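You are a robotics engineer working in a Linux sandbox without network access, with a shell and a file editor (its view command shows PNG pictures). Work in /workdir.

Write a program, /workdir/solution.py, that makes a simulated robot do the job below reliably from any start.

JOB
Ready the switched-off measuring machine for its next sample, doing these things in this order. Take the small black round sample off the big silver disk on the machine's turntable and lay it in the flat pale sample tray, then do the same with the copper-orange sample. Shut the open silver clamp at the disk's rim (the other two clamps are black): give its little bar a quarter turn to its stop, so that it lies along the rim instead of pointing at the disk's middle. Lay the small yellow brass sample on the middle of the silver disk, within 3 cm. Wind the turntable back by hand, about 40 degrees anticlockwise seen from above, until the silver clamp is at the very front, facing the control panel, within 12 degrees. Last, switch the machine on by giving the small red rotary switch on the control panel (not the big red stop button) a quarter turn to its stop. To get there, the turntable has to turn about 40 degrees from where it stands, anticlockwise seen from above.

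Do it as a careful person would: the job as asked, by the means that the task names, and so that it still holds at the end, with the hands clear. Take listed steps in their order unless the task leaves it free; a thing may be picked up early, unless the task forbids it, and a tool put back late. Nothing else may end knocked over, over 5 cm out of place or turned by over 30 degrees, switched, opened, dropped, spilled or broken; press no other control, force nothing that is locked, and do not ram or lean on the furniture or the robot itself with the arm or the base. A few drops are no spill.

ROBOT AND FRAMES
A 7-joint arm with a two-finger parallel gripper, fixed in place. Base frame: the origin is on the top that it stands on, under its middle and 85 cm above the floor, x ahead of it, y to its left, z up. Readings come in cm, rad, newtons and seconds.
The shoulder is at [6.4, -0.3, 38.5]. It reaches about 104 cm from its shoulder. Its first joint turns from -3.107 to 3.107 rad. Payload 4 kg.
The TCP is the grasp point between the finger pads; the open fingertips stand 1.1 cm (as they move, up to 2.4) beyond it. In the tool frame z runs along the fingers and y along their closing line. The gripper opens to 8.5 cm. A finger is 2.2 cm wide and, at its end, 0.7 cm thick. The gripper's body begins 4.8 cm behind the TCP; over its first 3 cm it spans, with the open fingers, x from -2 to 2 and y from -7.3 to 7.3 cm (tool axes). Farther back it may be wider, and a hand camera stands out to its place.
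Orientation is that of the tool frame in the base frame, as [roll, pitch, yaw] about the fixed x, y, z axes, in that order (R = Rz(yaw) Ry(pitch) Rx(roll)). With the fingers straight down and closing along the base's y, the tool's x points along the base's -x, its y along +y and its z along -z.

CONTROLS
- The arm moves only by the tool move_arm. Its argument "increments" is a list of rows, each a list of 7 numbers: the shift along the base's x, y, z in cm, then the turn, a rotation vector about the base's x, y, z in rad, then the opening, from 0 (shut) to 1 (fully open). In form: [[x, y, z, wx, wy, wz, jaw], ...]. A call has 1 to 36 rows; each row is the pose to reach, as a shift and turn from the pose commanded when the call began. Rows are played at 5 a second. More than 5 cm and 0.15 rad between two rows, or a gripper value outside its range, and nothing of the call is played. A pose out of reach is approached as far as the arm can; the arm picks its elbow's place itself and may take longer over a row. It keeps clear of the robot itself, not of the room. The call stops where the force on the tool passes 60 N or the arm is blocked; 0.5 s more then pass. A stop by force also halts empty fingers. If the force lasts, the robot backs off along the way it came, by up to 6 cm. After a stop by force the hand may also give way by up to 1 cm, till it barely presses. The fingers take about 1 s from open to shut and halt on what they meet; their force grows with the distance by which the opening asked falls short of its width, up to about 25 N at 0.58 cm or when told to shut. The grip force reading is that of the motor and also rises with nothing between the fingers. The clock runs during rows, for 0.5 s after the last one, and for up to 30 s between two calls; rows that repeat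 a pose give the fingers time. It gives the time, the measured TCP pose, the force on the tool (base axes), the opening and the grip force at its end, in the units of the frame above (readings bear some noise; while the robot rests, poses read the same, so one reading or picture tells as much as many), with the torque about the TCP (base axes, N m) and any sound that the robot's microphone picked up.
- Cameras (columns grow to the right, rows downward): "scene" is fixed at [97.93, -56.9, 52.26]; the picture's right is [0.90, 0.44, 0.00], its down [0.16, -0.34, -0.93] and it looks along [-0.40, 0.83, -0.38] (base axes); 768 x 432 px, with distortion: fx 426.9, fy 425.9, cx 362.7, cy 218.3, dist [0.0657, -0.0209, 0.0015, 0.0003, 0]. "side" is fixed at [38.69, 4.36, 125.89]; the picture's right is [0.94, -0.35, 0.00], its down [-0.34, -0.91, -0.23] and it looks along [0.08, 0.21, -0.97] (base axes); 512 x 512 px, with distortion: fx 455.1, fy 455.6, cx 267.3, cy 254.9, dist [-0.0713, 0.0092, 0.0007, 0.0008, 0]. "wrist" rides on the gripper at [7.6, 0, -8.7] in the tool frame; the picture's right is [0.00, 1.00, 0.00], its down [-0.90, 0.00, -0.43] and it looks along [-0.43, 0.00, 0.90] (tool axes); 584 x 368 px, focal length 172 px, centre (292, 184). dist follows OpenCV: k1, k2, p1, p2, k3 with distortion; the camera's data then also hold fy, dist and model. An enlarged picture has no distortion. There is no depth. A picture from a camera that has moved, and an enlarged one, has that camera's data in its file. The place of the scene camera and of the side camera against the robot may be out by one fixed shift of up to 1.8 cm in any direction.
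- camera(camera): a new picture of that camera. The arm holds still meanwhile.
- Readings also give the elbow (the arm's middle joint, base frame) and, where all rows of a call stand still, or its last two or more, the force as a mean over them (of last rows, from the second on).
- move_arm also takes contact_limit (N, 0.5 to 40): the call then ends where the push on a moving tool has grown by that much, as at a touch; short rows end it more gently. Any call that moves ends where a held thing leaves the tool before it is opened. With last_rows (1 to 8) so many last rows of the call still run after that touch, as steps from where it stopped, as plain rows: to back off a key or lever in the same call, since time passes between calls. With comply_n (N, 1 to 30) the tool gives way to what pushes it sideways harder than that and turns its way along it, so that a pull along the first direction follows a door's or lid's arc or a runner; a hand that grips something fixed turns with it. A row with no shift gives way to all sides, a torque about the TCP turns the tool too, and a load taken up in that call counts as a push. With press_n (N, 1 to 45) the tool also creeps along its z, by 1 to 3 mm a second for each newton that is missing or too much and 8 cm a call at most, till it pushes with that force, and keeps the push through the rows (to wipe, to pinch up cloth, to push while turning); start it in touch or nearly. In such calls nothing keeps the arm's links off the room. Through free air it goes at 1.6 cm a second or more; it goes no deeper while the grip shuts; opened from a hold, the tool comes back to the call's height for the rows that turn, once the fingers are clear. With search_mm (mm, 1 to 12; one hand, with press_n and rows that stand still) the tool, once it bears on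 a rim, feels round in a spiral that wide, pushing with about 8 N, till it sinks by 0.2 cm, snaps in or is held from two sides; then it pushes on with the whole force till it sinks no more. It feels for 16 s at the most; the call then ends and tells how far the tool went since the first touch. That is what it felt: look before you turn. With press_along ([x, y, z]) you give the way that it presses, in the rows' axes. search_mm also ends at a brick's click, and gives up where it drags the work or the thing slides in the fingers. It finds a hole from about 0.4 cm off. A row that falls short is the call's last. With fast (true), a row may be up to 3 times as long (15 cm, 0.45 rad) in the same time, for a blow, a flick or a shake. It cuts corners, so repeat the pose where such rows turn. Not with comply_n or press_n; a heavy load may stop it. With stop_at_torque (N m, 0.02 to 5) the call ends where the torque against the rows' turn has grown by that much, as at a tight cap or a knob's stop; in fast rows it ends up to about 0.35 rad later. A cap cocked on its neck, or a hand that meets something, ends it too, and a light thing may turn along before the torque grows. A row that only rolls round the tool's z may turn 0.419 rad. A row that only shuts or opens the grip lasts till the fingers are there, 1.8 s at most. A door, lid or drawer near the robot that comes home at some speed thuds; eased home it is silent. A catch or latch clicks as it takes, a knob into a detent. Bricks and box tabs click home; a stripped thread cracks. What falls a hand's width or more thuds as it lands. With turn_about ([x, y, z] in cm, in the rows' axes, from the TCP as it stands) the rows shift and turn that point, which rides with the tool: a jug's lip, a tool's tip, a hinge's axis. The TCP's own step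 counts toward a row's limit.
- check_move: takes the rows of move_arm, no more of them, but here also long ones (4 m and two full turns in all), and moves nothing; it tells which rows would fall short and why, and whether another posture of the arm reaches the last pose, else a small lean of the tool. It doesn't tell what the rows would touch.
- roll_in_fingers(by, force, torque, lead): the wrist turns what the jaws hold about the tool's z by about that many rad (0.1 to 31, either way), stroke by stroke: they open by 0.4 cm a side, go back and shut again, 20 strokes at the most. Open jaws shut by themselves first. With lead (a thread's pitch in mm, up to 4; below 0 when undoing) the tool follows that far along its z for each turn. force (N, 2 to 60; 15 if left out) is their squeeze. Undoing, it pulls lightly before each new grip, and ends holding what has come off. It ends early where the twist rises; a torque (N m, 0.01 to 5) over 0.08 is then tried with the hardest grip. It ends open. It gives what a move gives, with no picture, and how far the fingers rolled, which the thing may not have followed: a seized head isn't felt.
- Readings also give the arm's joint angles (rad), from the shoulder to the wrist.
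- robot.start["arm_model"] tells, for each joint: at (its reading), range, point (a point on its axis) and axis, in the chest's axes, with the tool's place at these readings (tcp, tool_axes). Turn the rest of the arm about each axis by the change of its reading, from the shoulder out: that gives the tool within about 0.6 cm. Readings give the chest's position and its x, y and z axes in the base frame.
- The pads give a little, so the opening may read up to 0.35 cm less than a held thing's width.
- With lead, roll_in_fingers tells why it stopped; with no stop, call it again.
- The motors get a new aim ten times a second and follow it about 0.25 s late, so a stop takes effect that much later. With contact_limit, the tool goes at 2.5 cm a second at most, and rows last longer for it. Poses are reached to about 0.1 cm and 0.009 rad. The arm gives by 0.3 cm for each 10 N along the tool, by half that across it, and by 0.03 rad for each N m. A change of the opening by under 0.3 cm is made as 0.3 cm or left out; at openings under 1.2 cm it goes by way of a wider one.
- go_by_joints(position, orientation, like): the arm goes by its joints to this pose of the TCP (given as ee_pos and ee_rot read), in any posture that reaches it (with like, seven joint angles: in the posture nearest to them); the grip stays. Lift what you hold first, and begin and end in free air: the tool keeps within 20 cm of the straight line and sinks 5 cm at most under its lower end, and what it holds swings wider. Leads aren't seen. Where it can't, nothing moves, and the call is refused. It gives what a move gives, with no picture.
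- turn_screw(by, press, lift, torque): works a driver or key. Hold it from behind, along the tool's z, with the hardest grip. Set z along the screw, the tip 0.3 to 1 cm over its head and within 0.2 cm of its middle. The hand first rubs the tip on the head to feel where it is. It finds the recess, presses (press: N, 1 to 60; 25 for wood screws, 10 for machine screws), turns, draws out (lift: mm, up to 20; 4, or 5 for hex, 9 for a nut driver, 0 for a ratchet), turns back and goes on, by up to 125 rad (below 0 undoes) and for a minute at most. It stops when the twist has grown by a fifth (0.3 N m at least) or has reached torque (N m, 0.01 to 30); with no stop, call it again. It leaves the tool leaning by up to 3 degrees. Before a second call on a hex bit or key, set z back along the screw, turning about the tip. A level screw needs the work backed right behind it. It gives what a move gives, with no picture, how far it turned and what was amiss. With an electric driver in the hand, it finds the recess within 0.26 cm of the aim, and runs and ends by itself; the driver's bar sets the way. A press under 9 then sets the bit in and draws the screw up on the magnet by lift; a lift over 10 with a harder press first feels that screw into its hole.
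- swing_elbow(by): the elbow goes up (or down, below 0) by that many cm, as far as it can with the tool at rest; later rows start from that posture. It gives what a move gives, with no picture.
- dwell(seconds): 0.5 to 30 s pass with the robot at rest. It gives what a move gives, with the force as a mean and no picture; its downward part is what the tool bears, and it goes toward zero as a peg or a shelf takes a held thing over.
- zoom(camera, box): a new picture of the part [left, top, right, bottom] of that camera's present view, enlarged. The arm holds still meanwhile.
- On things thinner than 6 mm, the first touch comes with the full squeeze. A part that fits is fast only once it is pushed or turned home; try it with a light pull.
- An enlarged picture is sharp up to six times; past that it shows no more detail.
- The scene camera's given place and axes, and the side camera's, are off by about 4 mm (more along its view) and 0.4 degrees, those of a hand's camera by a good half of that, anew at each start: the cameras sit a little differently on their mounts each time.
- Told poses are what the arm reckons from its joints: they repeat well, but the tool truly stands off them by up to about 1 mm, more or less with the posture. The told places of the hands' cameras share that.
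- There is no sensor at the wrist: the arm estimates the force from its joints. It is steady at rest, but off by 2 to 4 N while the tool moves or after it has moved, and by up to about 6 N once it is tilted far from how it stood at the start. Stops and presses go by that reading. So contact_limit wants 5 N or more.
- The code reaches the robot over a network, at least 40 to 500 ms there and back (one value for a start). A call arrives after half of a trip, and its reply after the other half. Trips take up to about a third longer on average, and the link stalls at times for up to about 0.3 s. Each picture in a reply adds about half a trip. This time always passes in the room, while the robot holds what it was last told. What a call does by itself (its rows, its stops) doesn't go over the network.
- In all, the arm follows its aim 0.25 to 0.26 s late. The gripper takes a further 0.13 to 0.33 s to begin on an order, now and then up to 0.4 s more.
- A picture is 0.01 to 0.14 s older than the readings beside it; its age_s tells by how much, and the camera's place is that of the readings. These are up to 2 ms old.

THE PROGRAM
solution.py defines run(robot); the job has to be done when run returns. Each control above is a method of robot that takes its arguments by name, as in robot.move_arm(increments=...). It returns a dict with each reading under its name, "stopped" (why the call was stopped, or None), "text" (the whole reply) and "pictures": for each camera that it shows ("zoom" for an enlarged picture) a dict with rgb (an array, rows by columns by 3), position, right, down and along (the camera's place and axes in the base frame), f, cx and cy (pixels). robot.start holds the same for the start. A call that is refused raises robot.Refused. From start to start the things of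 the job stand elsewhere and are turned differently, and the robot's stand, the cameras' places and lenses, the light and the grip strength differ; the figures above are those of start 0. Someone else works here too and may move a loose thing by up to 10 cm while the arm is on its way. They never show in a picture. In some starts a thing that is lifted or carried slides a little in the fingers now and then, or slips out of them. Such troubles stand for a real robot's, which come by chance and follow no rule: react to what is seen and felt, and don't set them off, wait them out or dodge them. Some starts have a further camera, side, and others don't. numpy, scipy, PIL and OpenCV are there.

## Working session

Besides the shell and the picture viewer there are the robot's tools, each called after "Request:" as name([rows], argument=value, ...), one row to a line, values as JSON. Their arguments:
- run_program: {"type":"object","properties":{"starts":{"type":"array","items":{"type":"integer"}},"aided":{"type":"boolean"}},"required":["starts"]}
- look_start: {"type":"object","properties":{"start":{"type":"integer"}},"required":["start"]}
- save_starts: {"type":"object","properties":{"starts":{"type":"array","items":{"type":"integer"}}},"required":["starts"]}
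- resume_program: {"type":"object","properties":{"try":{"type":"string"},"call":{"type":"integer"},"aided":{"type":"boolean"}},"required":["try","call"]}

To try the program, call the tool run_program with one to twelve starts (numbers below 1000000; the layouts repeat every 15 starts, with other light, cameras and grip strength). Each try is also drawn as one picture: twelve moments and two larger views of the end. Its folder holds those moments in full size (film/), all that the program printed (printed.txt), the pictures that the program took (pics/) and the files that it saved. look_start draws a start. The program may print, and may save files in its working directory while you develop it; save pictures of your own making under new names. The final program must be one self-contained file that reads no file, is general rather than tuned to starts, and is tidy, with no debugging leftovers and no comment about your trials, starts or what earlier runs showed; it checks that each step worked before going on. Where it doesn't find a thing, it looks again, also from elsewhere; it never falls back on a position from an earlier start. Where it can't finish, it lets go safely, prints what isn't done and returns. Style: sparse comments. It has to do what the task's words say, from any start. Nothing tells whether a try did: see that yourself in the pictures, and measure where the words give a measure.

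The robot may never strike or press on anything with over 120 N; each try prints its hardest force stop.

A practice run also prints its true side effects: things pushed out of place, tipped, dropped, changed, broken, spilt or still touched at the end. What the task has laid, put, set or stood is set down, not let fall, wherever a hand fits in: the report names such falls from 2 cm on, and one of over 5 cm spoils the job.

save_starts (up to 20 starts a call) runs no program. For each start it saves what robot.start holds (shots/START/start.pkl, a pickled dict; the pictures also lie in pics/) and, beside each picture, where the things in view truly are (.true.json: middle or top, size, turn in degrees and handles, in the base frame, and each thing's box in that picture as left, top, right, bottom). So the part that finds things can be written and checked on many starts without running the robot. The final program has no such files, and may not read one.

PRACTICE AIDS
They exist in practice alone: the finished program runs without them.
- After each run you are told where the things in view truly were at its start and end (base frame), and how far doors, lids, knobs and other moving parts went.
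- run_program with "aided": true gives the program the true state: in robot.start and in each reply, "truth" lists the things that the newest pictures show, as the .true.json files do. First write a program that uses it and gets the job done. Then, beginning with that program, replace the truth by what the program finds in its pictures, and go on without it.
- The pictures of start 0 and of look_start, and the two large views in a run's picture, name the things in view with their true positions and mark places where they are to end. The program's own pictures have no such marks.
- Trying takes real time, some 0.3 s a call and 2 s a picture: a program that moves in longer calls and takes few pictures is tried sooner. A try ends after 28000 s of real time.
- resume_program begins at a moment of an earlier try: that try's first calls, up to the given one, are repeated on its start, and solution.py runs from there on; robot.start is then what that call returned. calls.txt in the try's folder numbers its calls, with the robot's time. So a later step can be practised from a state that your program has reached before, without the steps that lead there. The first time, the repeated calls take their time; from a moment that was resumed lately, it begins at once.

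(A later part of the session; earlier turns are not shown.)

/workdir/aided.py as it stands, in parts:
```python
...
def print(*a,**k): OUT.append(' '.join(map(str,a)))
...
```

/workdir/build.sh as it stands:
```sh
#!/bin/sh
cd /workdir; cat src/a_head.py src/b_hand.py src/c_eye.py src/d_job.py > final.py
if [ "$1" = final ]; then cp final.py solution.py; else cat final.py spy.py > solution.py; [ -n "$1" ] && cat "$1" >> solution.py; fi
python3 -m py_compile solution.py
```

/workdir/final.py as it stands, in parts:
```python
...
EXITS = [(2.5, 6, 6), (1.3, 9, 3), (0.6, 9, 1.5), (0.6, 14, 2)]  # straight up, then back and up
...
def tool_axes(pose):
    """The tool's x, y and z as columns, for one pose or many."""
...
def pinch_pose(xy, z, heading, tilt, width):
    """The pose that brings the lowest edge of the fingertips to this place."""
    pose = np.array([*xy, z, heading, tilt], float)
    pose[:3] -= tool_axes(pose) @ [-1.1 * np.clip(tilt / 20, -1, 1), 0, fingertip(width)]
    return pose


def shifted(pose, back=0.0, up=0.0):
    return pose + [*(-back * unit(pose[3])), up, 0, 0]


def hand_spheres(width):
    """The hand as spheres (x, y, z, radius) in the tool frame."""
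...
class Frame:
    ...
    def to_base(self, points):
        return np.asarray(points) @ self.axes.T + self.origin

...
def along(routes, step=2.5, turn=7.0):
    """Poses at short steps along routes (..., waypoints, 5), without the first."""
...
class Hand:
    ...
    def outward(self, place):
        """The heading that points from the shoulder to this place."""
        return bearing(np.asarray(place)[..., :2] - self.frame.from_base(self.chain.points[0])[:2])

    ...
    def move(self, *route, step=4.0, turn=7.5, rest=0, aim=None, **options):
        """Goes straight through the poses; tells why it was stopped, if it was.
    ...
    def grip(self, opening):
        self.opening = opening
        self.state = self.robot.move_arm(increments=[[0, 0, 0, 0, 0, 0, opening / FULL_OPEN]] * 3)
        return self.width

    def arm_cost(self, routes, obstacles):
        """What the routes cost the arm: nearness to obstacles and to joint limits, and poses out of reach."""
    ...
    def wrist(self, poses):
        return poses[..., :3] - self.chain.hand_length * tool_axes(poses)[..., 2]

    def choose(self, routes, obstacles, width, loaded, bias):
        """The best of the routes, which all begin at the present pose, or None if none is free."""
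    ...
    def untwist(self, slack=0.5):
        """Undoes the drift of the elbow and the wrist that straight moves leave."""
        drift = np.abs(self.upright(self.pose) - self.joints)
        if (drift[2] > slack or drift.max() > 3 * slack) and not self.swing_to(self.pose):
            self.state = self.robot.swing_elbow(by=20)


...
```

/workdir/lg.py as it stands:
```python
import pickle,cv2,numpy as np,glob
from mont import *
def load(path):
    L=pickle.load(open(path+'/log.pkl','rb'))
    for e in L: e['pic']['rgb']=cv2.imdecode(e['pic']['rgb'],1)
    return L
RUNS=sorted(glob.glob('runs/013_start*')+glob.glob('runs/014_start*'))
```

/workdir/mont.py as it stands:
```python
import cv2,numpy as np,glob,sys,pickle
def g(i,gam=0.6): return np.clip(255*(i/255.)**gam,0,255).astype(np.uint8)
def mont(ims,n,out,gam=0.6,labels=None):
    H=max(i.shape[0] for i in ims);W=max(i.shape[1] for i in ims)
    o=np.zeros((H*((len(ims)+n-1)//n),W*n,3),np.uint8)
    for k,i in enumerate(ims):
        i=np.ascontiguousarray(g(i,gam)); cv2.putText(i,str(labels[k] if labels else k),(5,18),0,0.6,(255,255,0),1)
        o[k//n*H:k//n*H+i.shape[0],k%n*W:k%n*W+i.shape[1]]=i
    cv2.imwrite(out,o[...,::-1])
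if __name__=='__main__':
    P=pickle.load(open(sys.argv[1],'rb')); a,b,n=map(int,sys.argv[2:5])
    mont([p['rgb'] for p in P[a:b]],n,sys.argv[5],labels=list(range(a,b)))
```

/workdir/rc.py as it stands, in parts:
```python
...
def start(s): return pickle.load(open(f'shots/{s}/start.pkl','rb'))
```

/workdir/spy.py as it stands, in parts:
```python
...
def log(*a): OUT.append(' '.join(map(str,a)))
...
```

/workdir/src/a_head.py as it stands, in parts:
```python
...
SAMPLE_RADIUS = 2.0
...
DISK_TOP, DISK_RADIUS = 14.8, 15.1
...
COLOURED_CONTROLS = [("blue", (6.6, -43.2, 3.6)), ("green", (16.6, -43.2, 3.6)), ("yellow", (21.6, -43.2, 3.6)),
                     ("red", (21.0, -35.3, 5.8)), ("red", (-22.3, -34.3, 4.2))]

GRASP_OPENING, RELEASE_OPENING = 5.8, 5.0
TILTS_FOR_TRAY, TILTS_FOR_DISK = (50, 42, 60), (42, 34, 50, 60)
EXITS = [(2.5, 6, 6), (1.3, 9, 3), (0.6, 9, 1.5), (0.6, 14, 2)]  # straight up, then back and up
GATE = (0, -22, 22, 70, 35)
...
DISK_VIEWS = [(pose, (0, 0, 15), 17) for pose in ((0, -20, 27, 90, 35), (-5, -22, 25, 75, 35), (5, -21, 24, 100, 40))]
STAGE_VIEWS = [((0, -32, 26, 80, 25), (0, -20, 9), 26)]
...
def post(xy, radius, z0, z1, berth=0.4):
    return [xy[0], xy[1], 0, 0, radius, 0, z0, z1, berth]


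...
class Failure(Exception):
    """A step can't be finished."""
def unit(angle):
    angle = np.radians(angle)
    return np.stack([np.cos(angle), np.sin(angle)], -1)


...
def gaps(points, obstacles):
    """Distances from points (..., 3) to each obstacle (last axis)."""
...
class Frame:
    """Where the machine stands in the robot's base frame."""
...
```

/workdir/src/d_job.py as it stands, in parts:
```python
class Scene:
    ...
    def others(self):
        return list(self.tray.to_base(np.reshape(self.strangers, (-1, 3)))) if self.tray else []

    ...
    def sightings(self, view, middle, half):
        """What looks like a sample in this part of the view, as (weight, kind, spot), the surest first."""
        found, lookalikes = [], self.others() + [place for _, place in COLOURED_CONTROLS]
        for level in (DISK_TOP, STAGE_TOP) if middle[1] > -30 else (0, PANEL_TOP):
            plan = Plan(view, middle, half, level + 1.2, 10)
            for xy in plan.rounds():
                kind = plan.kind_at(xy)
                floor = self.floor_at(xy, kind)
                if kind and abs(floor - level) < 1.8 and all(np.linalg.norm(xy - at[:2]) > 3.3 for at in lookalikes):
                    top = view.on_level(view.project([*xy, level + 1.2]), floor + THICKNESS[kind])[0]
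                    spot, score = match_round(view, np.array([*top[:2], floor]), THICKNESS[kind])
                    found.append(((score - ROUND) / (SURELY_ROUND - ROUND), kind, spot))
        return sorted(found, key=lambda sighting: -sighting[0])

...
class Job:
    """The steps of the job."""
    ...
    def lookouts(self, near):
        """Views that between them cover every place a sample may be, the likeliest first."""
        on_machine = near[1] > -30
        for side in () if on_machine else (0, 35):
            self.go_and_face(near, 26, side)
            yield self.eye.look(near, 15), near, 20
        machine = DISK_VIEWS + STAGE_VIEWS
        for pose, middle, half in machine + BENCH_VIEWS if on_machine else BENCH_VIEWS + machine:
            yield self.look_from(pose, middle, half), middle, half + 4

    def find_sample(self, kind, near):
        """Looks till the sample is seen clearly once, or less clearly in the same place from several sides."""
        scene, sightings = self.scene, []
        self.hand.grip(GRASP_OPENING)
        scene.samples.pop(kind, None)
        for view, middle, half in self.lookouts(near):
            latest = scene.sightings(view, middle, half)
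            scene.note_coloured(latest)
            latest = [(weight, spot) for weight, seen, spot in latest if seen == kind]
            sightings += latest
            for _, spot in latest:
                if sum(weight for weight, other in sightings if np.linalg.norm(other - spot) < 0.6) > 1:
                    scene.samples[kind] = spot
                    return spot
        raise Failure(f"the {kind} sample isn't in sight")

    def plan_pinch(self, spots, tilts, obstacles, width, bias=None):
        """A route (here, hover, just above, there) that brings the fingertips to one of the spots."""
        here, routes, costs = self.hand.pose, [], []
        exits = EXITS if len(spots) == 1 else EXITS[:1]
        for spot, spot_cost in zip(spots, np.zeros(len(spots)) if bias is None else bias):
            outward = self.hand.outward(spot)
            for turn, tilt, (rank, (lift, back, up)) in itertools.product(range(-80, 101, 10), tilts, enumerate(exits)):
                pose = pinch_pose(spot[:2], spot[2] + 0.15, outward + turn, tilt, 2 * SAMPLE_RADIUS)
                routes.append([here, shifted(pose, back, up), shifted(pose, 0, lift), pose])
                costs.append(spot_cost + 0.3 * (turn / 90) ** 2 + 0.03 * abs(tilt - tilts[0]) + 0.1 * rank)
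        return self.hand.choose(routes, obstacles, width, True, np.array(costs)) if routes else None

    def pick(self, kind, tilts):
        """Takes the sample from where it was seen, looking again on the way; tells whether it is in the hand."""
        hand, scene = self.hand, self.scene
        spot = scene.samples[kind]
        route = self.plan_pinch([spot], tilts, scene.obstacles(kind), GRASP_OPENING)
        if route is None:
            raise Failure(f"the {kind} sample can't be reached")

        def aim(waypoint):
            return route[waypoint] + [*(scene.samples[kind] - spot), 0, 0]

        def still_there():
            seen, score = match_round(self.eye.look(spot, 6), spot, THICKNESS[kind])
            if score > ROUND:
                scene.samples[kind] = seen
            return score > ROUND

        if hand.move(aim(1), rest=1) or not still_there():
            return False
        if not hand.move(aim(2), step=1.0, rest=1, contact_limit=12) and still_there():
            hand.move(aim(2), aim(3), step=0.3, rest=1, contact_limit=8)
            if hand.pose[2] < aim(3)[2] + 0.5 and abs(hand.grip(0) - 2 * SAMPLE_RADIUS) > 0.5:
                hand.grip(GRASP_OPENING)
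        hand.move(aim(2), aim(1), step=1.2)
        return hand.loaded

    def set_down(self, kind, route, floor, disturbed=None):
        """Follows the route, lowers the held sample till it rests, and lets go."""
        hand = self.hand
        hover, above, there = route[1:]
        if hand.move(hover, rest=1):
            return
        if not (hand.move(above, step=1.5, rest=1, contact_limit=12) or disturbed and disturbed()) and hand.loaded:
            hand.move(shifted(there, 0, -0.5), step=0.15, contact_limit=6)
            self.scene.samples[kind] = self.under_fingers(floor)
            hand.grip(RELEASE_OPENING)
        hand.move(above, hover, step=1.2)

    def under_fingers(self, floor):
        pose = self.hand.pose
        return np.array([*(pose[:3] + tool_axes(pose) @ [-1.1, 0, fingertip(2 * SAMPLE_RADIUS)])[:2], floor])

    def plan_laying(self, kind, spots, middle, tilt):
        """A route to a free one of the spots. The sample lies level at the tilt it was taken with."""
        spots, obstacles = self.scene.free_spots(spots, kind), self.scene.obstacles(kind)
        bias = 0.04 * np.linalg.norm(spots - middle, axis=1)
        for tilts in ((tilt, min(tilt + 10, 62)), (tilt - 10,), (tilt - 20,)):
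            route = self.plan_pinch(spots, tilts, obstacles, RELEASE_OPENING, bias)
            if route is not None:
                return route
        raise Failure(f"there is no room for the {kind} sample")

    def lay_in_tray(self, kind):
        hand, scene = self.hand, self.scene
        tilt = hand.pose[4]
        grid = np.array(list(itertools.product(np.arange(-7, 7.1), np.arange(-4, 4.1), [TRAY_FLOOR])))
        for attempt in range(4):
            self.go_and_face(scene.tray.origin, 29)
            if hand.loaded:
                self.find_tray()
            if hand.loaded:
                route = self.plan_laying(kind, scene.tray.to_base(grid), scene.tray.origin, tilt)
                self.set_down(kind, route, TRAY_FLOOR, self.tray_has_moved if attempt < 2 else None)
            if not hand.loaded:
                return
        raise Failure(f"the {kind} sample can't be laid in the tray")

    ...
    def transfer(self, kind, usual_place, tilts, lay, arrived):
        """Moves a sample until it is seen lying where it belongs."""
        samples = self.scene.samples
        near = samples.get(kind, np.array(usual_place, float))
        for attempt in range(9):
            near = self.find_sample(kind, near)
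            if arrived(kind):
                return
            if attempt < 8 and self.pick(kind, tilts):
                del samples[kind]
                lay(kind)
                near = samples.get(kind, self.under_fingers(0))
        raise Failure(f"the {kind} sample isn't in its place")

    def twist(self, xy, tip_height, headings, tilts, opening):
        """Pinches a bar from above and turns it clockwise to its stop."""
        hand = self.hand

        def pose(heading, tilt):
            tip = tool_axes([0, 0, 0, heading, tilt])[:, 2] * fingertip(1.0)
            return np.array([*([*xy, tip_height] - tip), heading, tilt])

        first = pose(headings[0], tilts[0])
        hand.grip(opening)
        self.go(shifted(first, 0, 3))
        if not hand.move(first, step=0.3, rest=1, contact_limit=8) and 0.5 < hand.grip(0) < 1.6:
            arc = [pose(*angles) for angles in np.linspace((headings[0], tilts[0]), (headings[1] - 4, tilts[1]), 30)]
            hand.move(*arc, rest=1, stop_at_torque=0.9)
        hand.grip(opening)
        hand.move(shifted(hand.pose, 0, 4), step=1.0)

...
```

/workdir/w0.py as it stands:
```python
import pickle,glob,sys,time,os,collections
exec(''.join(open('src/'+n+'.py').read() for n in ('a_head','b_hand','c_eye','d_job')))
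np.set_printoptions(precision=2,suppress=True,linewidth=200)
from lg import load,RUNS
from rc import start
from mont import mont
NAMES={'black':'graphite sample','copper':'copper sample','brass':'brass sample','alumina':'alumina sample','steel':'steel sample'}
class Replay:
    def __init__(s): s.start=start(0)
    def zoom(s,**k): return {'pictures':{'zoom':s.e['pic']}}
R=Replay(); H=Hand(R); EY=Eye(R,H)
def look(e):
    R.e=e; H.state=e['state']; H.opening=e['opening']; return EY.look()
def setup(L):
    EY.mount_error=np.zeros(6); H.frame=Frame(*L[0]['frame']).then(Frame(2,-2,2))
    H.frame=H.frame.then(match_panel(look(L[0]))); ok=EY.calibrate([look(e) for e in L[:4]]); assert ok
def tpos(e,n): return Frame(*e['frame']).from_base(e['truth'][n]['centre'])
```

View /workdir/runs/019_start48/film.png

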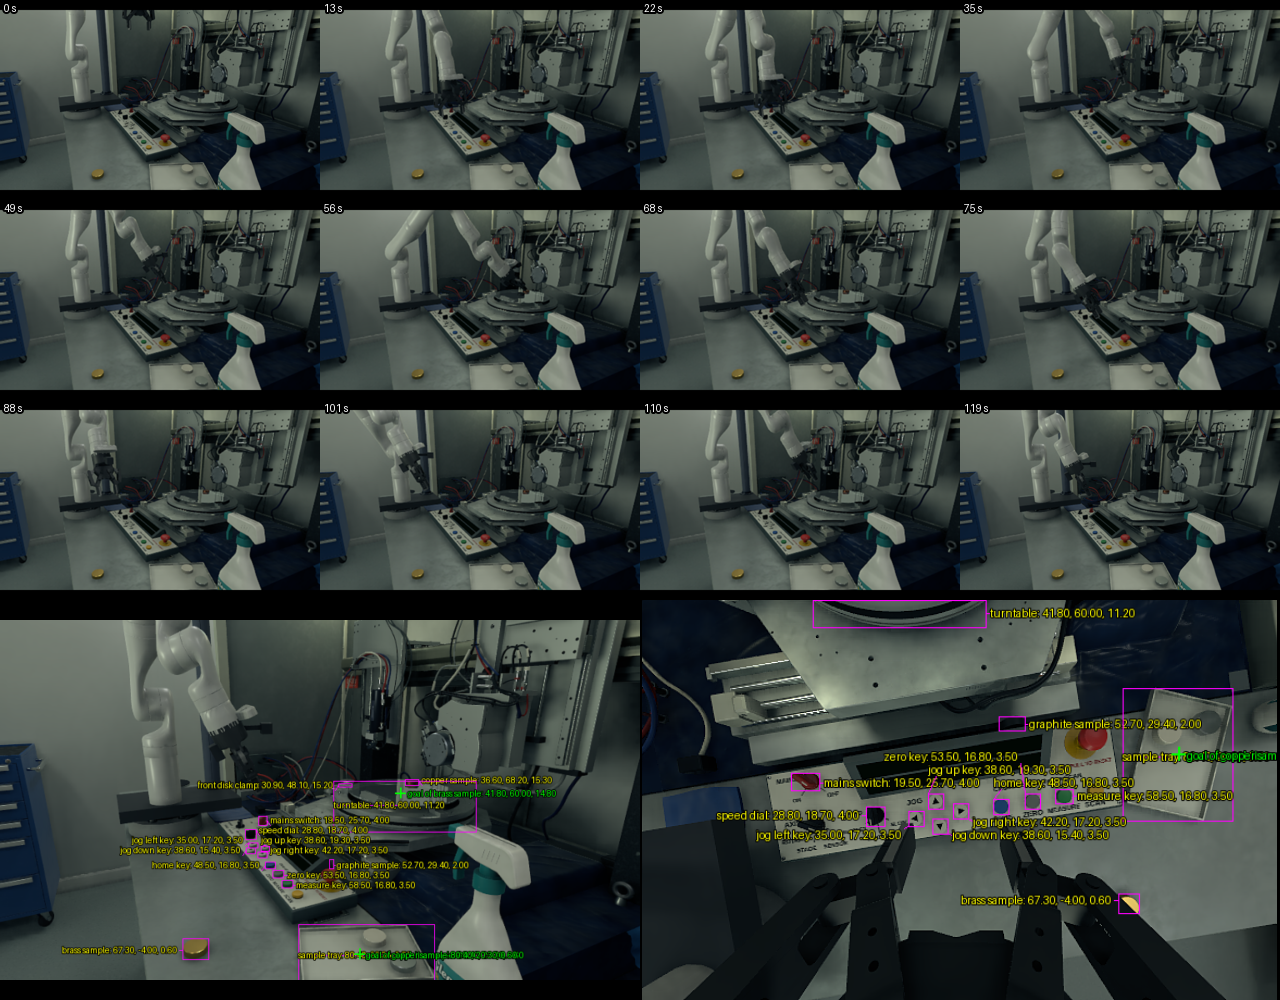

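```bash
cd /workdir && cat w7.py | head -30; cat rc.py | head -20; ls shots | tr '\n' ' '; sed -n '/TEST DROP/,+22p' runs/019_start47/log.txt | cut -c1-180 | tail -16
```

```text
from w0 import *
L=load('runs/014_start22'); e=L[-1]; print(e['tag'],e['state']['joint angles'])
R.start=start(7); J=Job(R); h=J.hand; h.frame=Frame(*e['frame']); h.state=e['state']; h.opening=0; sc=J.scene; T=e['truth']
sc.tray=Frame(*tpos(e,'sample tray')[:2],T['sample tray']['yaw']); sc.strangers=[sc.tray.from_base([*tpos(e,n)[:2],.25]) for n in ('alumina sample','steel sample')]
sc.samples={'brass':tpos(e,'brass sample')-[0,0,.6]}
print(h.pose,[ (k,tpos(e,n)) for k,n in NAMES.items()])
if tpos(e,'graphite sample')[2]<2: sc.samples['black']=tpos(e,'graphite sample')-[0,0,.7]
grid = np.array(list(itertools.product(np.arange(-7, 7.1), np.arange(-4, 4.1), [TRAY_FLOOR])))
sp=sc.free_spots(sc.tray.to_base(grid),'copper'); print(len(sp))
for tilts in ((60,62),(50,60),(50,),(40,)):
    r=J.plan_pinch(sp,tilts,sc.obstacles('copper'),5.0,0.04*np.linalg.norm(sp-sc.tray.origin,axis=1)); print(tilts,None if r is None else r[-1])
import pickle,numpy as np,cv2
from mont import *
def rect(p,O,U,V,ur,vr,s,grid=2,gam=.6):
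    O,U,V=[np.array(a,float) for a in (O,U,V)]
    u=ur[0]+(np.arange(int((ur[1]-ur[0])*s))+.5)/s; v=vr[1]-(np.arange(int((vr[1]-vr[0])*s))+.5)/s
    X=O+u[None,:,None]*U+v[:,None,None]*V-p['position']
    z=X@p['along']; x=(X@p['right'])/z;y=(X@p['down'])/z
    if 'dist' in p:
        k1,k2,p1,p2,k3=p['dist']; r=x*x+y*y; m=1+k1*r+k2*r*r
        x,y=x*m+2*p1*x*y+p2*(r+2*x*x),y*m+p1*(r+2*y*y)+2*p2*x*y
    im=cv2.remap(g(p['rgb'],gam),(p['cx']+p['f']*x-.5).astype('f4'),(p['cy']+p.get('fy',p['f'])*y-.5).astype('f4'),cv2.INTER_CUBIC)
    if grid:
      for a in np.arange(np.ceil(ur[0]/grid)*grid,ur[1],grid):
        x=min(int((a-ur[0])*s),im.shape[1]-1); im[::5,x]=(255,255,0); cv2.putText(im,'%g'%a,(x,12),0,.35,(255,255,0))
      for a in np.arange(np.ceil(vr[0]/grid)*grid,vr[1],grid):
        y=min(int((vr[1]-a)*s),im.shape[0]-1); im[y,::5]=(255,255,0); cv2.putText(im,'%g'%a,(0,y),0,.35,(255,255,0))
    return im
import json,glob
def truth(s):
    th={}
0 1 10 100 101 102 103 104 105 106 107 108 109 11 110 111 112 113 114 115 116 117 118 119 12 13 14 2 3 4 5 6 7 8 9   sightings -> () #50 t=91.4 (0.4s)
  sightings -> () #52 t=94.4 (0.5s)
  sightings -> ((1.50,black,[ -1.49 -44.06   3.8 ])) #55 t=101.5 (1.4s)
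 find_sample black [  5.05 -27.1    0.  ] -> [ -1.49 -44.06   3.8 ] #55 t=101.5 (19.6s)
 lies_in_tray black -> False #55 t=101.5 (0.0s)
  plan_pinch -> [ -1.24 -45.03   6.23 104.75  50.  ] #55 t=101.5 (0.2s)
    round [ -1.43 -44.03   3.8 ] 0.54
    round [ -1.41 -44.03   3.8 ] 0.67
 pick black -> True #62 t=117.0 (5.9s)
  match_tray -> [ 39.88 -49.98  77.89] #65 t=122.3 (0.5s)
 find_tray -> None #65 t=122.3 (1.0s)
 plan_pinch -> [ 40.22 -53.6    2.68  14.86  50.31] #65 t=122.3 (0.4s)
  tray_has_moved -> False #68 t=128.7 (0.5s)
   STOP 69 move_arm stopped in row 21: the force on the tool changed by as much as was asked; the commanded po [ 40.24 -53.61   2.75] 3.92 133.8
 set_down black -> None #71 t=137.9 (6.6s)
  sightings -> ((1.73,black,[ 41.37 -53.29   0.25])) #75 t=149.0 (0.3s)
```

```bash
cd /workdir && python3 - <<'EOF'
p='src/d_job.py'; s=open(p).read()
def rep(a,b):
    global s
    assert s.count(a)==1,(s.count(a),a)
    s=s.replace(a,b)
rep('''        found, lookalikes = [], self.others() + [place for _, place in COLOURED_CONTROLS]
''','''        found = []
        lookalikes = [post(at, 2.0, 0, 1) for at in self.others()] + [post(at, 3.3, 0, 1) for _, at in COLOURED_CONTROLS]
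''')
rep('''all(np.linalg.norm(xy - at[:2]) > 3.3 for at in lookalikes):''','''gaps(np.array([*xy, 0.5]), lookalikes).min() > 0:''')
rep('''        machine = DISK_VIEWS + STAGE_VIEWS
''','''        machine = STAGE_VIEWS + DISK_VIEWS if near[1] < -DISK_RADIUS else DISK_VIEWS + STAGE_VIEWS
''')
rep('''    def plan_pinch(self, spots, tilts, obstacles, width, bias=None):''','''    def plan_pinch(self, spots, tilts, obstacles, width, loaded=True, bias=None):''')
rep('''return self.hand.choose(routes, obstacles, width, True, np.array(costs)) if routes else None

''','''return self.hand.choose(routes, obstacles, width, loaded, np.array(costs)) if routes else None

    def plan_taking(self, kind, tilts):
        """A route to the sample, if there is one, and the opening to go with."""
        spot, obstacles = self.scene.samples[kind], self.scene.obstacles(kind)
        for tilts, opening, loaded in ((tilts, GRASP_OPENING, True), (ANY_TILT, NARROW_OPENING, True),
                                       (ANY_TILT, NARROW_OPENING, False)):
            route = self.plan_pinch([spot], tilts, obstacles, opening, loaded)
            if route is not None:
                break
        return route, opening

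''')
rep('''        route = self.plan_pinch([spot], tilts, scene.obstacles(kind), GRASP_OPENING)
        if route is None:
            raise Failure(f"the {kind} sample can't be reached")
''','''        route, opening = self.plan_taking(kind, tilts)
        if route is None:
            hand.untwist(slack=0.1)
            return False
        if opening != hand.opening:
            hand.grip(opening)
''')
rep('''                hand.grip(GRASP_OPENING)
        hand.move(aim(2), aim(1), step=1.2)''','''                hand.grip(opening)
        hand.move(aim(2), aim(1), step=1.2)''')
rep('''            self.scene.samples[kind] = self.under_fingers(floor)
            hand.grip(RELEASE_OPENING)
''','''            if hand.loaded:
                self.scene.samples[kind] = self.under_fingers(floor)
            hand.grip(NARROW_OPENING)
''')
rep('''        for tilts in ((tilt, min(tilt + 10, 62)), (tilt - 10,), (tilt - 20,)):
            route = self.plan_pinch(spots, tilts, obstacles, RELEASE_OPENING, bias)
''','''        for changes in ((0, 10), (-10, 20), (-20, 30)):
            route = self.plan_pinch(spots, np.add(tilt, changes).clip(0, 62), obstacles, NARROW_OPENING, bias=bias)
''')
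rep('''        """Moves a sample until it is seen lying where it belongs."""
        samples = self.scene.samples
        near = samples.get(kind, np.array(usual_place, float))
        for attempt in range(9):
            near = self.find_sample(kind, near)
            if arrived(kind):
                return
            if attempt < 8 and self.pick(kind, tilts):
                del samples[kind]
                lay(kind)
                near = samples.get(kind, self.under_fingers(0))
''','''        """Moves a sample until it is seen lying where it belongs. One that has fallen there is laid anew."""
        samples, laid = self.scene.samples, False
        near = samples.get(kind, np.array(usual_place, float))
        for left in range(8, -1, -1):
            near = self.find_sample(kind, near)
            if (laid or not left) and arrived(kind):
                return
            if left and self.pick(kind, tilts):
                del samples[kind]
                lay(kind)
                laid, near = kind in samples, samples.get(kind, self.under_fingers(0))
''')
open(p,'w').write(s)
p='src/a_head.py'; s=open(p).read()
rep('GRASP_OPENING, RELEASE_OPENING = 5.8, 5.0','GRASP_OPENING, NARROW_OPENING = 5.8, 5.0')
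rep('TILTS_FOR_TRAY, TILTS_FOR_DISK = (50, 42, 60), (42, 34, 50, 60)','TILTS_FOR_TRAY, TILTS_FOR_DISK, ANY_TILT = (50, 42, 60), (42, 34, 50, 60), (42, 50, 60, 34, 22, 10)')
open(p,'w').write(s)
EOF
grep -n RELEASE_OPENING src/*; ./build.sh; cat > w9.py <<'EOF'
from w0 import *
from multiprocessing import Pool
def mk(run):
    L=pickle.load(open(run+'/log.pkl','rb')); return L
def one(a):
    run,seed=a
    L=mk(run); rng=np.random.default_rng(seed); out=[]
    R.start=start(int(run.split('start')[1])%15); J=Job(R); h=J.hand; sc=J.scene
    e=[e for e in L if e['tag']=='find_sample'][1]; T=e['truth']
    h.frame=Frame(*e['frame']); h.opening=5.8
    sc.tray=Frame(*tpos(e,'sample tray')[:2],T['sample tray']['yaw']-e['frame'][2]); sc.strangers=[np.array([6.15,-3.05,.25]),np.array([3.15,3.15,.25])]
    cop=tpos(e,'copper sample')-[0,0,.5]; br=tpos(e,'brass sample')-[0,0,.6]
    for k in range(24):
        kind='black' if k%2 else 'copper'
        while True:
            p=np.array([*((0 if kind=='black' else cop[:2])+rng.uniform(4,10)*unit(rng.uniform(0,360))),14.8])
            if np.linalg.norm(p[:2])<13.1 and (kind=='copper' or np.linalg.norm(p-cop)>4.1): break
        sc.samples={'brass':br,'copper':cop,kind:p}; h.state=e['state']
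        n=[0]; pp=J.plan_pinch
        def cnt(*a,**k): n[0]+=1; return Job.plan_pinch(J,*a,**k)
        J.plan_pinch=cnt
        r,o=J.plan_taking(kind,TILTS_FOR_TRAY)
        out.append((run[-2:],kind,p,cop,n[0],None if r is None else r[-1][3:]))
    return out
if __name__=='__main__':
    runs=sorted(glob.glob('runs/01[78]*'))
    c=collections.Counter()
    with Pool(2) as P:
        for o in P.imap(one,[(r,i) for i,r in enumerate(runs)]):
            for x in o:
                c[(x[4],x[5] is None)]+=1
                if x[4]>1: print(*x)
    print(c)
EOF
time python3 w9.py
```

```text
30 copper [-9.49 -8.62 14.8 ] [ -4.36 -11.33  14.8 ] 3 [92.95 42.  ]
31 copper [-12.56   0.8   14.8 ] [-9.17  4.86 14.8 ] 3 None
33 copper [-12.41   1.36  14.8 ] [-5.43  8.22 14.8 ] 3 None
33 copper [-3.87 12.45 14.8 ] [-5.43  8.22 14.8 ] 3 [106.16  60.  ]
34 copper [12.3   2.02 14.8 ] [11.3 -4.  14.8] 3 None
36 copper [-7.89 -9.36 14.8 ] [ -3.4  -11.15  14.8 ] 3 [65.62 42.  ]
36 copper [-8.79 -9.46 14.8 ] [ -3.4  -11.15  14.8 ] 3 [76.42 42.  ]
36 copper [-8.4  -9.51 14.8 ] [ -3.4  -11.15  14.8 ] 3 [66.04 42.  ]
41 copper [-12.3    4.19  14.8 ] [-11.15  -2.51  14.8 ] 3 None
42 copper [-12.03   4.53  14.8 ] [-8.15  5.56 14.8 ] 3 None
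42 copper [-12.04   2.73  14.8 ] [-8.15  5.56 14.8 ] 3 None
43 copper [ 5.57  8.04 14.8 ] [-2.12  7.91 14.8 ] 3 None
43 copper [ 6.3   7.53 14.8 ] [-2.12  7.91 14.8 ] 3 None
44 black [-6.44  3.46 14.8 ] [-9.02 -0.02 14.8 ] 3 None
44 copper [-8.42 -9.87 14.8 ] [-9.02 -0.02 14.8 ] 3 [47.64 34.  ]
Counter({(1, False): 345, (3, True): 9, (3, False): 6})
real	0m44.737s
user	1m5.251s
sys	0m19.779s
```

```bash
cd /workdir && cat > w10.py <<'EOF'
from w0 import *
cases=[(31,'copper',[-12.56,.8],None),(33,'copper',[-12.41,1.36],None),(34,'copper',[12.3,2.02],None),(41,'copper',[-12.3,4.19],None),(42,'copper',[-12.03,4.53],None),(42,'copper',[-12.04,2.73],None),(43,'copper',[5.57,8.04],None),(43,'copper',[6.3,7.53],None),(44,'black',[-6.44,3.46],[-9.02,-.02])]
for s,kind,p,o in cases:
    L=pickle.load(open(glob.glob('runs/01[78]_start%d'%s)[0]+'/log.pkl','rb'))
    R.start=start(s%15); J=Job(R); h=J.hand; sc=J.scene
    e=[e for e in L if e['tag']=='find_sample'][1]; h.frame=Frame(*e['frame']); h.state=e['state']
    if o: sc.samples['copper']=np.array([*o,14.8])
    ob=sc.obstacles(kind); sp=hand_spheres(5.0); out=h.outward(np.array(p)); best=[]
    for hd in np.arange(-60,230,4):
        for t in range(20,68,2):
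            pose=pinch_pose(p,14.95,hd,t,4.0); ax=tool_axes(pose); P=pose[:3]+sp[:,:3]@ax.T
            g=gaps(P,ob)-sp[:,3:]; g[:,12][sp[:,2]>-3]=9
            i,j=np.unravel_index(g.argmin(),g.shape); 
            span=np.linalg.norm(h.frame.to_base(h.wrist(pose))-h.chain.points[1])-h.chain.reach
            best.append((round(float(g.min()),2),hd,t,int(j),tuple(sp[i].round(1)),round(span,1)))
    best=[b for b in best if b[-1]<0]; best.sort(reverse=True); print(s,p,'outward %.0f'%out,*[(b[0],int(b[1]),b[2],b[3],[float(x) for x in b[4]],float(b[5])) for b in best[:2]])
EOF
python3 w10.py
```

```text
31 [-12.56, 0.8] outward 69 (0.72, 76, 66, 13, [8.3, 0.0, -10.2, 2.0], -36.7) (0.57, 72, 66, 13, [8.3, 0.0, -10.2, 2.0], -37.0)
33 [-12.41, 1.36] outward 69 (0.32, 156, 66, 21, [0.0, 0.0, -27.0, 4.6], -2.3) (0.27, 152, 66, 14, [8.3, 0.0, -10.2, 2.0], -4.2)
34 [12.3, 2.02] outward 52 (0.37, 28, 66, 12, [-4.6, -0.8, -9.1, 1.2], -19.4) (0.33, 28, 64, 20, [8.3, 0.0, -10.2, 2.0], -19.2)
41 [-12.3, 4.19] outward 74 (0.28, 148, 66, 14, [8.3, 0.0, -10.2, 2.0], -7.8) (0.21, 148, 64, 14, [8.3, 0.0, -10.2, 2.0], -8.0)
42 [-12.03, 4.53] outward 74 (0.37, 148, 66, 12, [-4.6, -0.8, -9.1, 1.2], -7.1) (0.36, 148, 64, 21, [0.0, 0.0, -27.0, 4.6], -7.3)
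42 [-12.04, 2.73] outward 73 (0.37, 152, 66, 12, [-4.6, -0.8, -9.1, 1.2], -6.4) (0.3, 148, 66, 14, [8.3, 0.0, -10.2, 2.0], -8.4)
43 [5.57, 8.04] outward 56 (1.61, 56, 58, 13, [0.0, 0.0, -21.0, 3.9], -25.9) (1.55, 56, 60, 13, [0.0, 0.0, -18.0, 3.9], -26.5)
43 [6.3, 7.53] outward 55 (1.46, 56, 60, 20, [1.0, 5.9, -8.4, 1.0], -26.5) (1.27, 52, 60, 13, [0.0, 0.0, -21.0, 3.9], -26.4)
44 [-6.44, 3.46] outward 62 (0.12, 88, 56, 31, [-0.5, -3.2, -0.3, 0.6], -29.3) (0.06, 92, 54, 31, [-0.5, -3.2, 0.9, 0.6], -27.6)
```

```bash
cd /workdir && cat > w11.py <<'EOF'
from w0 import *
s,kind,p=43,'copper',np.array([5.57,8.04,14.8])
L=pickle.load(open(glob.glob('runs/01[78]_start%d'%s)[0]+'/log.pkl','rb'))
R.start=start(s%15); J=Job(R); h=J.hand; sc=J.scene
e=[e for e in L if e['tag']=='find_sample'][1]; h.frame=Frame(*e['frame']); h.state=e['state']; print(h.pose,h.joints,e['frame'])
ob=sc.obstacles(kind); out=h.outward(p); sp=hand_spheres(5.0)
for turn in (-10,0,10,20):
  for t in (50,60):
    pose=pinch_pose(p[:2],14.95,out+turn,t,4.0)
    for lift,back,up in EXITS:
        route=np.array([h.pose,shifted(pose,back,up),shifted(pose,0,lift),pose]); ps=along(route,1.0)
        P=ps[:,None,:3]+sp[:,:3]@np.swapaxes(tool_axes(ps),-1,-2); g=gaps(P,ob)-sp[:,3:]; g[:,:,12][:,sp[:,2]>-3]=9
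        k,i,j=np.unravel_index(g.argmin(),g.shape)
        print(turn,t,lift,back,'gap %.2f'%g.min(),'%d/%d'%(k,len(ps)),sp[i],j,'arm %.1f'%h.arm_cost(route[None],ob)[0])
EOF
python3 w11.py
```

```text
[  0.06 -19.98  27.01  89.95  35.07] [-1.17  0.48 -0.01  1.93 -0.95  0.7   1.89] (np.float64(60.08573251151563), np.float64(-37.006193193063815), np.float64(-90.06682638371525))
-10 50 2.5 6 gap -1.35 33/34 [  0.    0.  -21.    3.9] 13 arm 1.4
-10 50 1.3 9 gap -2.18 21/34 [  0.   -1.2 -10.5   3.2] 13 arm 101.0
-10 50 0.6 9 gap -2.18 22/34 [  0.   -1.2 -10.5   3.2] 13 arm 101.0
-10 50 0.6 14 gap -2.31 24/36 [  0.   -1.2 -10.5   3.2] 13 arm 101.0
-10 60 2.5 6 gap -1.83 25/34 [  0.    0.  -15.    3.9] 13 arm 101.3
-10 60 1.3 9 gap -2.33 22/34 [  0.   -1.2 -10.5   3.2] 13 arm 101.4
-10 60 0.6 9 gap -1.82 30/34 [  0.    0.  -18.    3.9] 13 arm 101.4
-10 60 0.6 14 gap -1.82 32/36 [  0.    0.  -18.    3.9] 13 arm 101.5
0 50 2.5 6 gap -0.34 21/33 [-1.05 -5.85 -8.4   1.  ] 14 arm 0.2
0 50 1.3 9 gap -0.92 20/33 [ 1.05 -5.85 -8.4   1.  ] 14 arm 0.3
0 50 0.6 9 gap -0.24 21/33 [ 1.05 -5.85 -8.4   1.  ] 13 arm 0.4
0 50 0.6 14 gap -1.06 20/34 [ 1.05 -5.85 -8.4   1.  ] 13 arm 0.7
0 60 2.5 6 gap -1.03 22/33 [-1.05 -5.85 -8.4   1.  ] 14 arm 101.0
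0 60 1.3 9 gap -1.03 20/33 [ 1.05 -5.85 -8.4   1.  ] 13 arm 101.0
0 60 0.6 9 gap -0.04 20/33 [ 1.05 -5.85 -8.4   1.  ] 13 arm 101.0
0 60 0.6 14 gap 0.22 25/34 [  6.2  -3.2 -15.5   1.9] 13 arm 101.0
10 50 2.5 6 gap -1.71 29/33 [  6.2   3.2 -15.5   1.9] 22 arm 0.1
10 50 1.3 9 gap -0.73 30/33 [ 1.05  5.43 -6.54  1.  ] 20 arm 0.2
10 50 0.6 9 gap -0.71 30/32 [ 1.05  5.85 -8.4   1.  ] 20 arm 0.3
10 50 0.6 14 gap -0.71 31/33 [ 1.05  5.85 -8.4   1.  ] 20 arm 0.6
10 60 2.5 6 gap -0.42 28/32 [ 1.05  5.43 -6.54  1.  ] 20 arm 0.8
10 60 1.3 9 gap -0.07 29/32 [ 1.05  5.85 -8.4   1.  ] 20 arm 101.0
10 60 0.6 9 gap 0.37 30/32 [ 1.05  5.85 -8.4   1.  ] 20 arm 101.0
10 60 0.6 14 gap 0.37 31/33 [ 1.05  5.85 -8.4   1.  ] 20 arm 101.0
20 50 2.5 6 gap -2.35 27/32 [  6.2   3.2 -15.5   1.9] 22 arm 0.1
20 50 1.3 9 gap -1.94 29/32 [ 1.05  5.85 -8.4   1.  ] 20 arm 0.1
20 50 0.6 9 gap -1.42 28/32 [ 1.05  5.85 -8.4   1.  ] 20 arm 0.2
20 50 0.6 14 gap -1.42 28/32 [ 1.05  5.85 -8.4   1.  ] 20 arm 0.4
20 60 2.5 6 gap -1.82 28/32 [ 1.05  5.85 -8.4   1.  ] 20 arm 0.5
20 60 1.3 9 gap -0.80 28/32 [ 1.05  5.85 -8.4   1.  ] 20 arm 1.0
20 60 0.6 9 gap -0.05 28/32 [ 1.05  5.85 -8.4   1.  ] 20 arm 101.0
20 60 0.6 14 gap -0.03 28/32 [ 1.05  5.85 -8.4   1.  ] 20 arm 101.0
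```

```bash
cd /workdir && python3 - <<'EOF'
p='src/d_job.py'; s=open(p).read()
def rep(a,b):
    global s
    assert s.count(a)==1,(s.count(a),a)
    s=s.replace(a,b)
rep('width, loaded=True, bias=None):','width, loaded=True, spacing=10, bias=None):')
rep('''            for turn, tilt, (rank, (lift, back, up)) in itertools.product(range(-80, 101, 10), tilts, enumerate(exits)):
                pose = pinch_pose(spot[:2], spot[2] + 0.15, outward + turn, tilt, 2 * SAMPLE_RADIUS)
                routes.append([here, shifted(pose, back, up), shifted(pose, 0, lift), pose])
                costs.append(spot_cost + 0.3 * (turn / 90) ** 2 + 0.03 * abs(tilt - tilts[0]) + 0.1 * rank)
''','''            for turn, tilt in itertools.product(range(-80, 101, spacing), tilts):
                pose = pinch_pose(spot[:2], spot[2] + 0.15, outward + turn, tilt, 2 * SAMPLE_RADIUS)
                for rank, (lift, back, up) in enumerate(exits):
                    routes.append([here, shifted(pose, back, up), shifted(pose, 0, lift), pose])
                    costs.append(spot_cost + 0.3 * (turn / 90) ** 2 + 0.03 * abs(tilt - tilts[0]) + 0.1 * rank)
''')
rep('''        for tilts, opening, loaded in ((tilts, GRASP_OPENING, True), (ANY_TILT, NARROW_OPENING, True),
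                                       (ANY_TILT, NARROW_OPENING, False)):
            route = self.plan_pinch([spot], tilts, obstacles, opening, loaded)
''','''        for tilts, opening, loaded, spacing in ((tilts, GRASP_OPENING, True, 10), (ANY_TILT, NARROW_OPENING, True, 3),
                                                (ANY_TILT, NARROW_OPENING, False, 3)):
            route = self.plan_pinch([spot], tilts, obstacles, opening, loaded, spacing)
''')
open(p,'w').write(s)
p='src/a_head.py'; s=open(p).read()
rep('TILTS_FOR_TRAY, TILTS_FOR_DISK, ANY_TILT = (50, 42, 60), (42, 34, 50, 60), (42, 50, 60, 34, 22, 10)','TILTS_FOR_TRAY, TILTS_FOR_DISK = (50, 42, 60), (42, 34, 50, 60)\nANY_TILT = (50, 54, 58, 62, 66, 46, 42, 34, 22, 10)')
rep('(0.6, 14, 2)]','(0.6, 14, 2), (0.6, 17, 1)]')
open(p,'w').write(s)
EOF
time python3 w9.py
```

```text
30 copper [-9.49 -8.62 14.8 ] [ -4.36 -11.33  14.8 ] 3 [99.95 46.  ]
31 copper [-12.56   0.8   14.8 ] [-9.17  4.86 14.8 ] 2 [145.19  66.  ]
33 copper [-12.41   1.36  14.8 ] [-5.43  8.22 14.8 ] 2 [145.07  66.  ]
33 copper [-3.87 12.45 14.8 ] [-5.43  8.22 14.8 ] 3 [103.16  62.  ]
34 copper [12.3   2.02 14.8 ] [11.3 -4.  14.8] 3 None
36 copper [-7.89 -9.36 14.8 ] [ -3.4  -11.15  14.8 ] 3 [66.62 42.  ]
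36 copper [-8.79 -9.46 14.8 ] [ -3.4  -11.15  14.8 ] 3 [73.42 42.  ]
36 copper [-8.4  -9.51 14.8 ] [ -3.4  -11.15  14.8 ] 3 [67.04 42.  ]
41 copper [-12.3    4.19  14.8 ] [-11.15  -2.51  14.8 ] 2 [147.05  66.  ]
42 copper [-12.03   4.53  14.8 ] [-8.15  5.56 14.8 ] 2 [143.67  66.  ]
42 copper [-12.04   2.73  14.8 ] [-8.15  5.56 14.8 ] 2 [146.24  66.  ]
43 copper [ 5.57  8.04 14.8 ] [-2.12  7.91 14.8 ] 2 [59.64 58.  ]
43 copper [ 6.3   7.53 14.8 ] [-2.12  7.91 14.8 ] 2 [55.96 58.  ]
44 black [-6.44  3.46 14.8 ] [-9.02 -0.02 14.8 ] 3 None
44 copper [-8.42 -9.87 14.8 ] [-9.02 -0.02 14.8 ] 3 [58.64 42.  ]
Counter({(1, False): 345, (2, False): 7, (3, False): 6, (3, True): 2})
real	0m37.345s
user	1m6.553s
sys	0m3.097s
```

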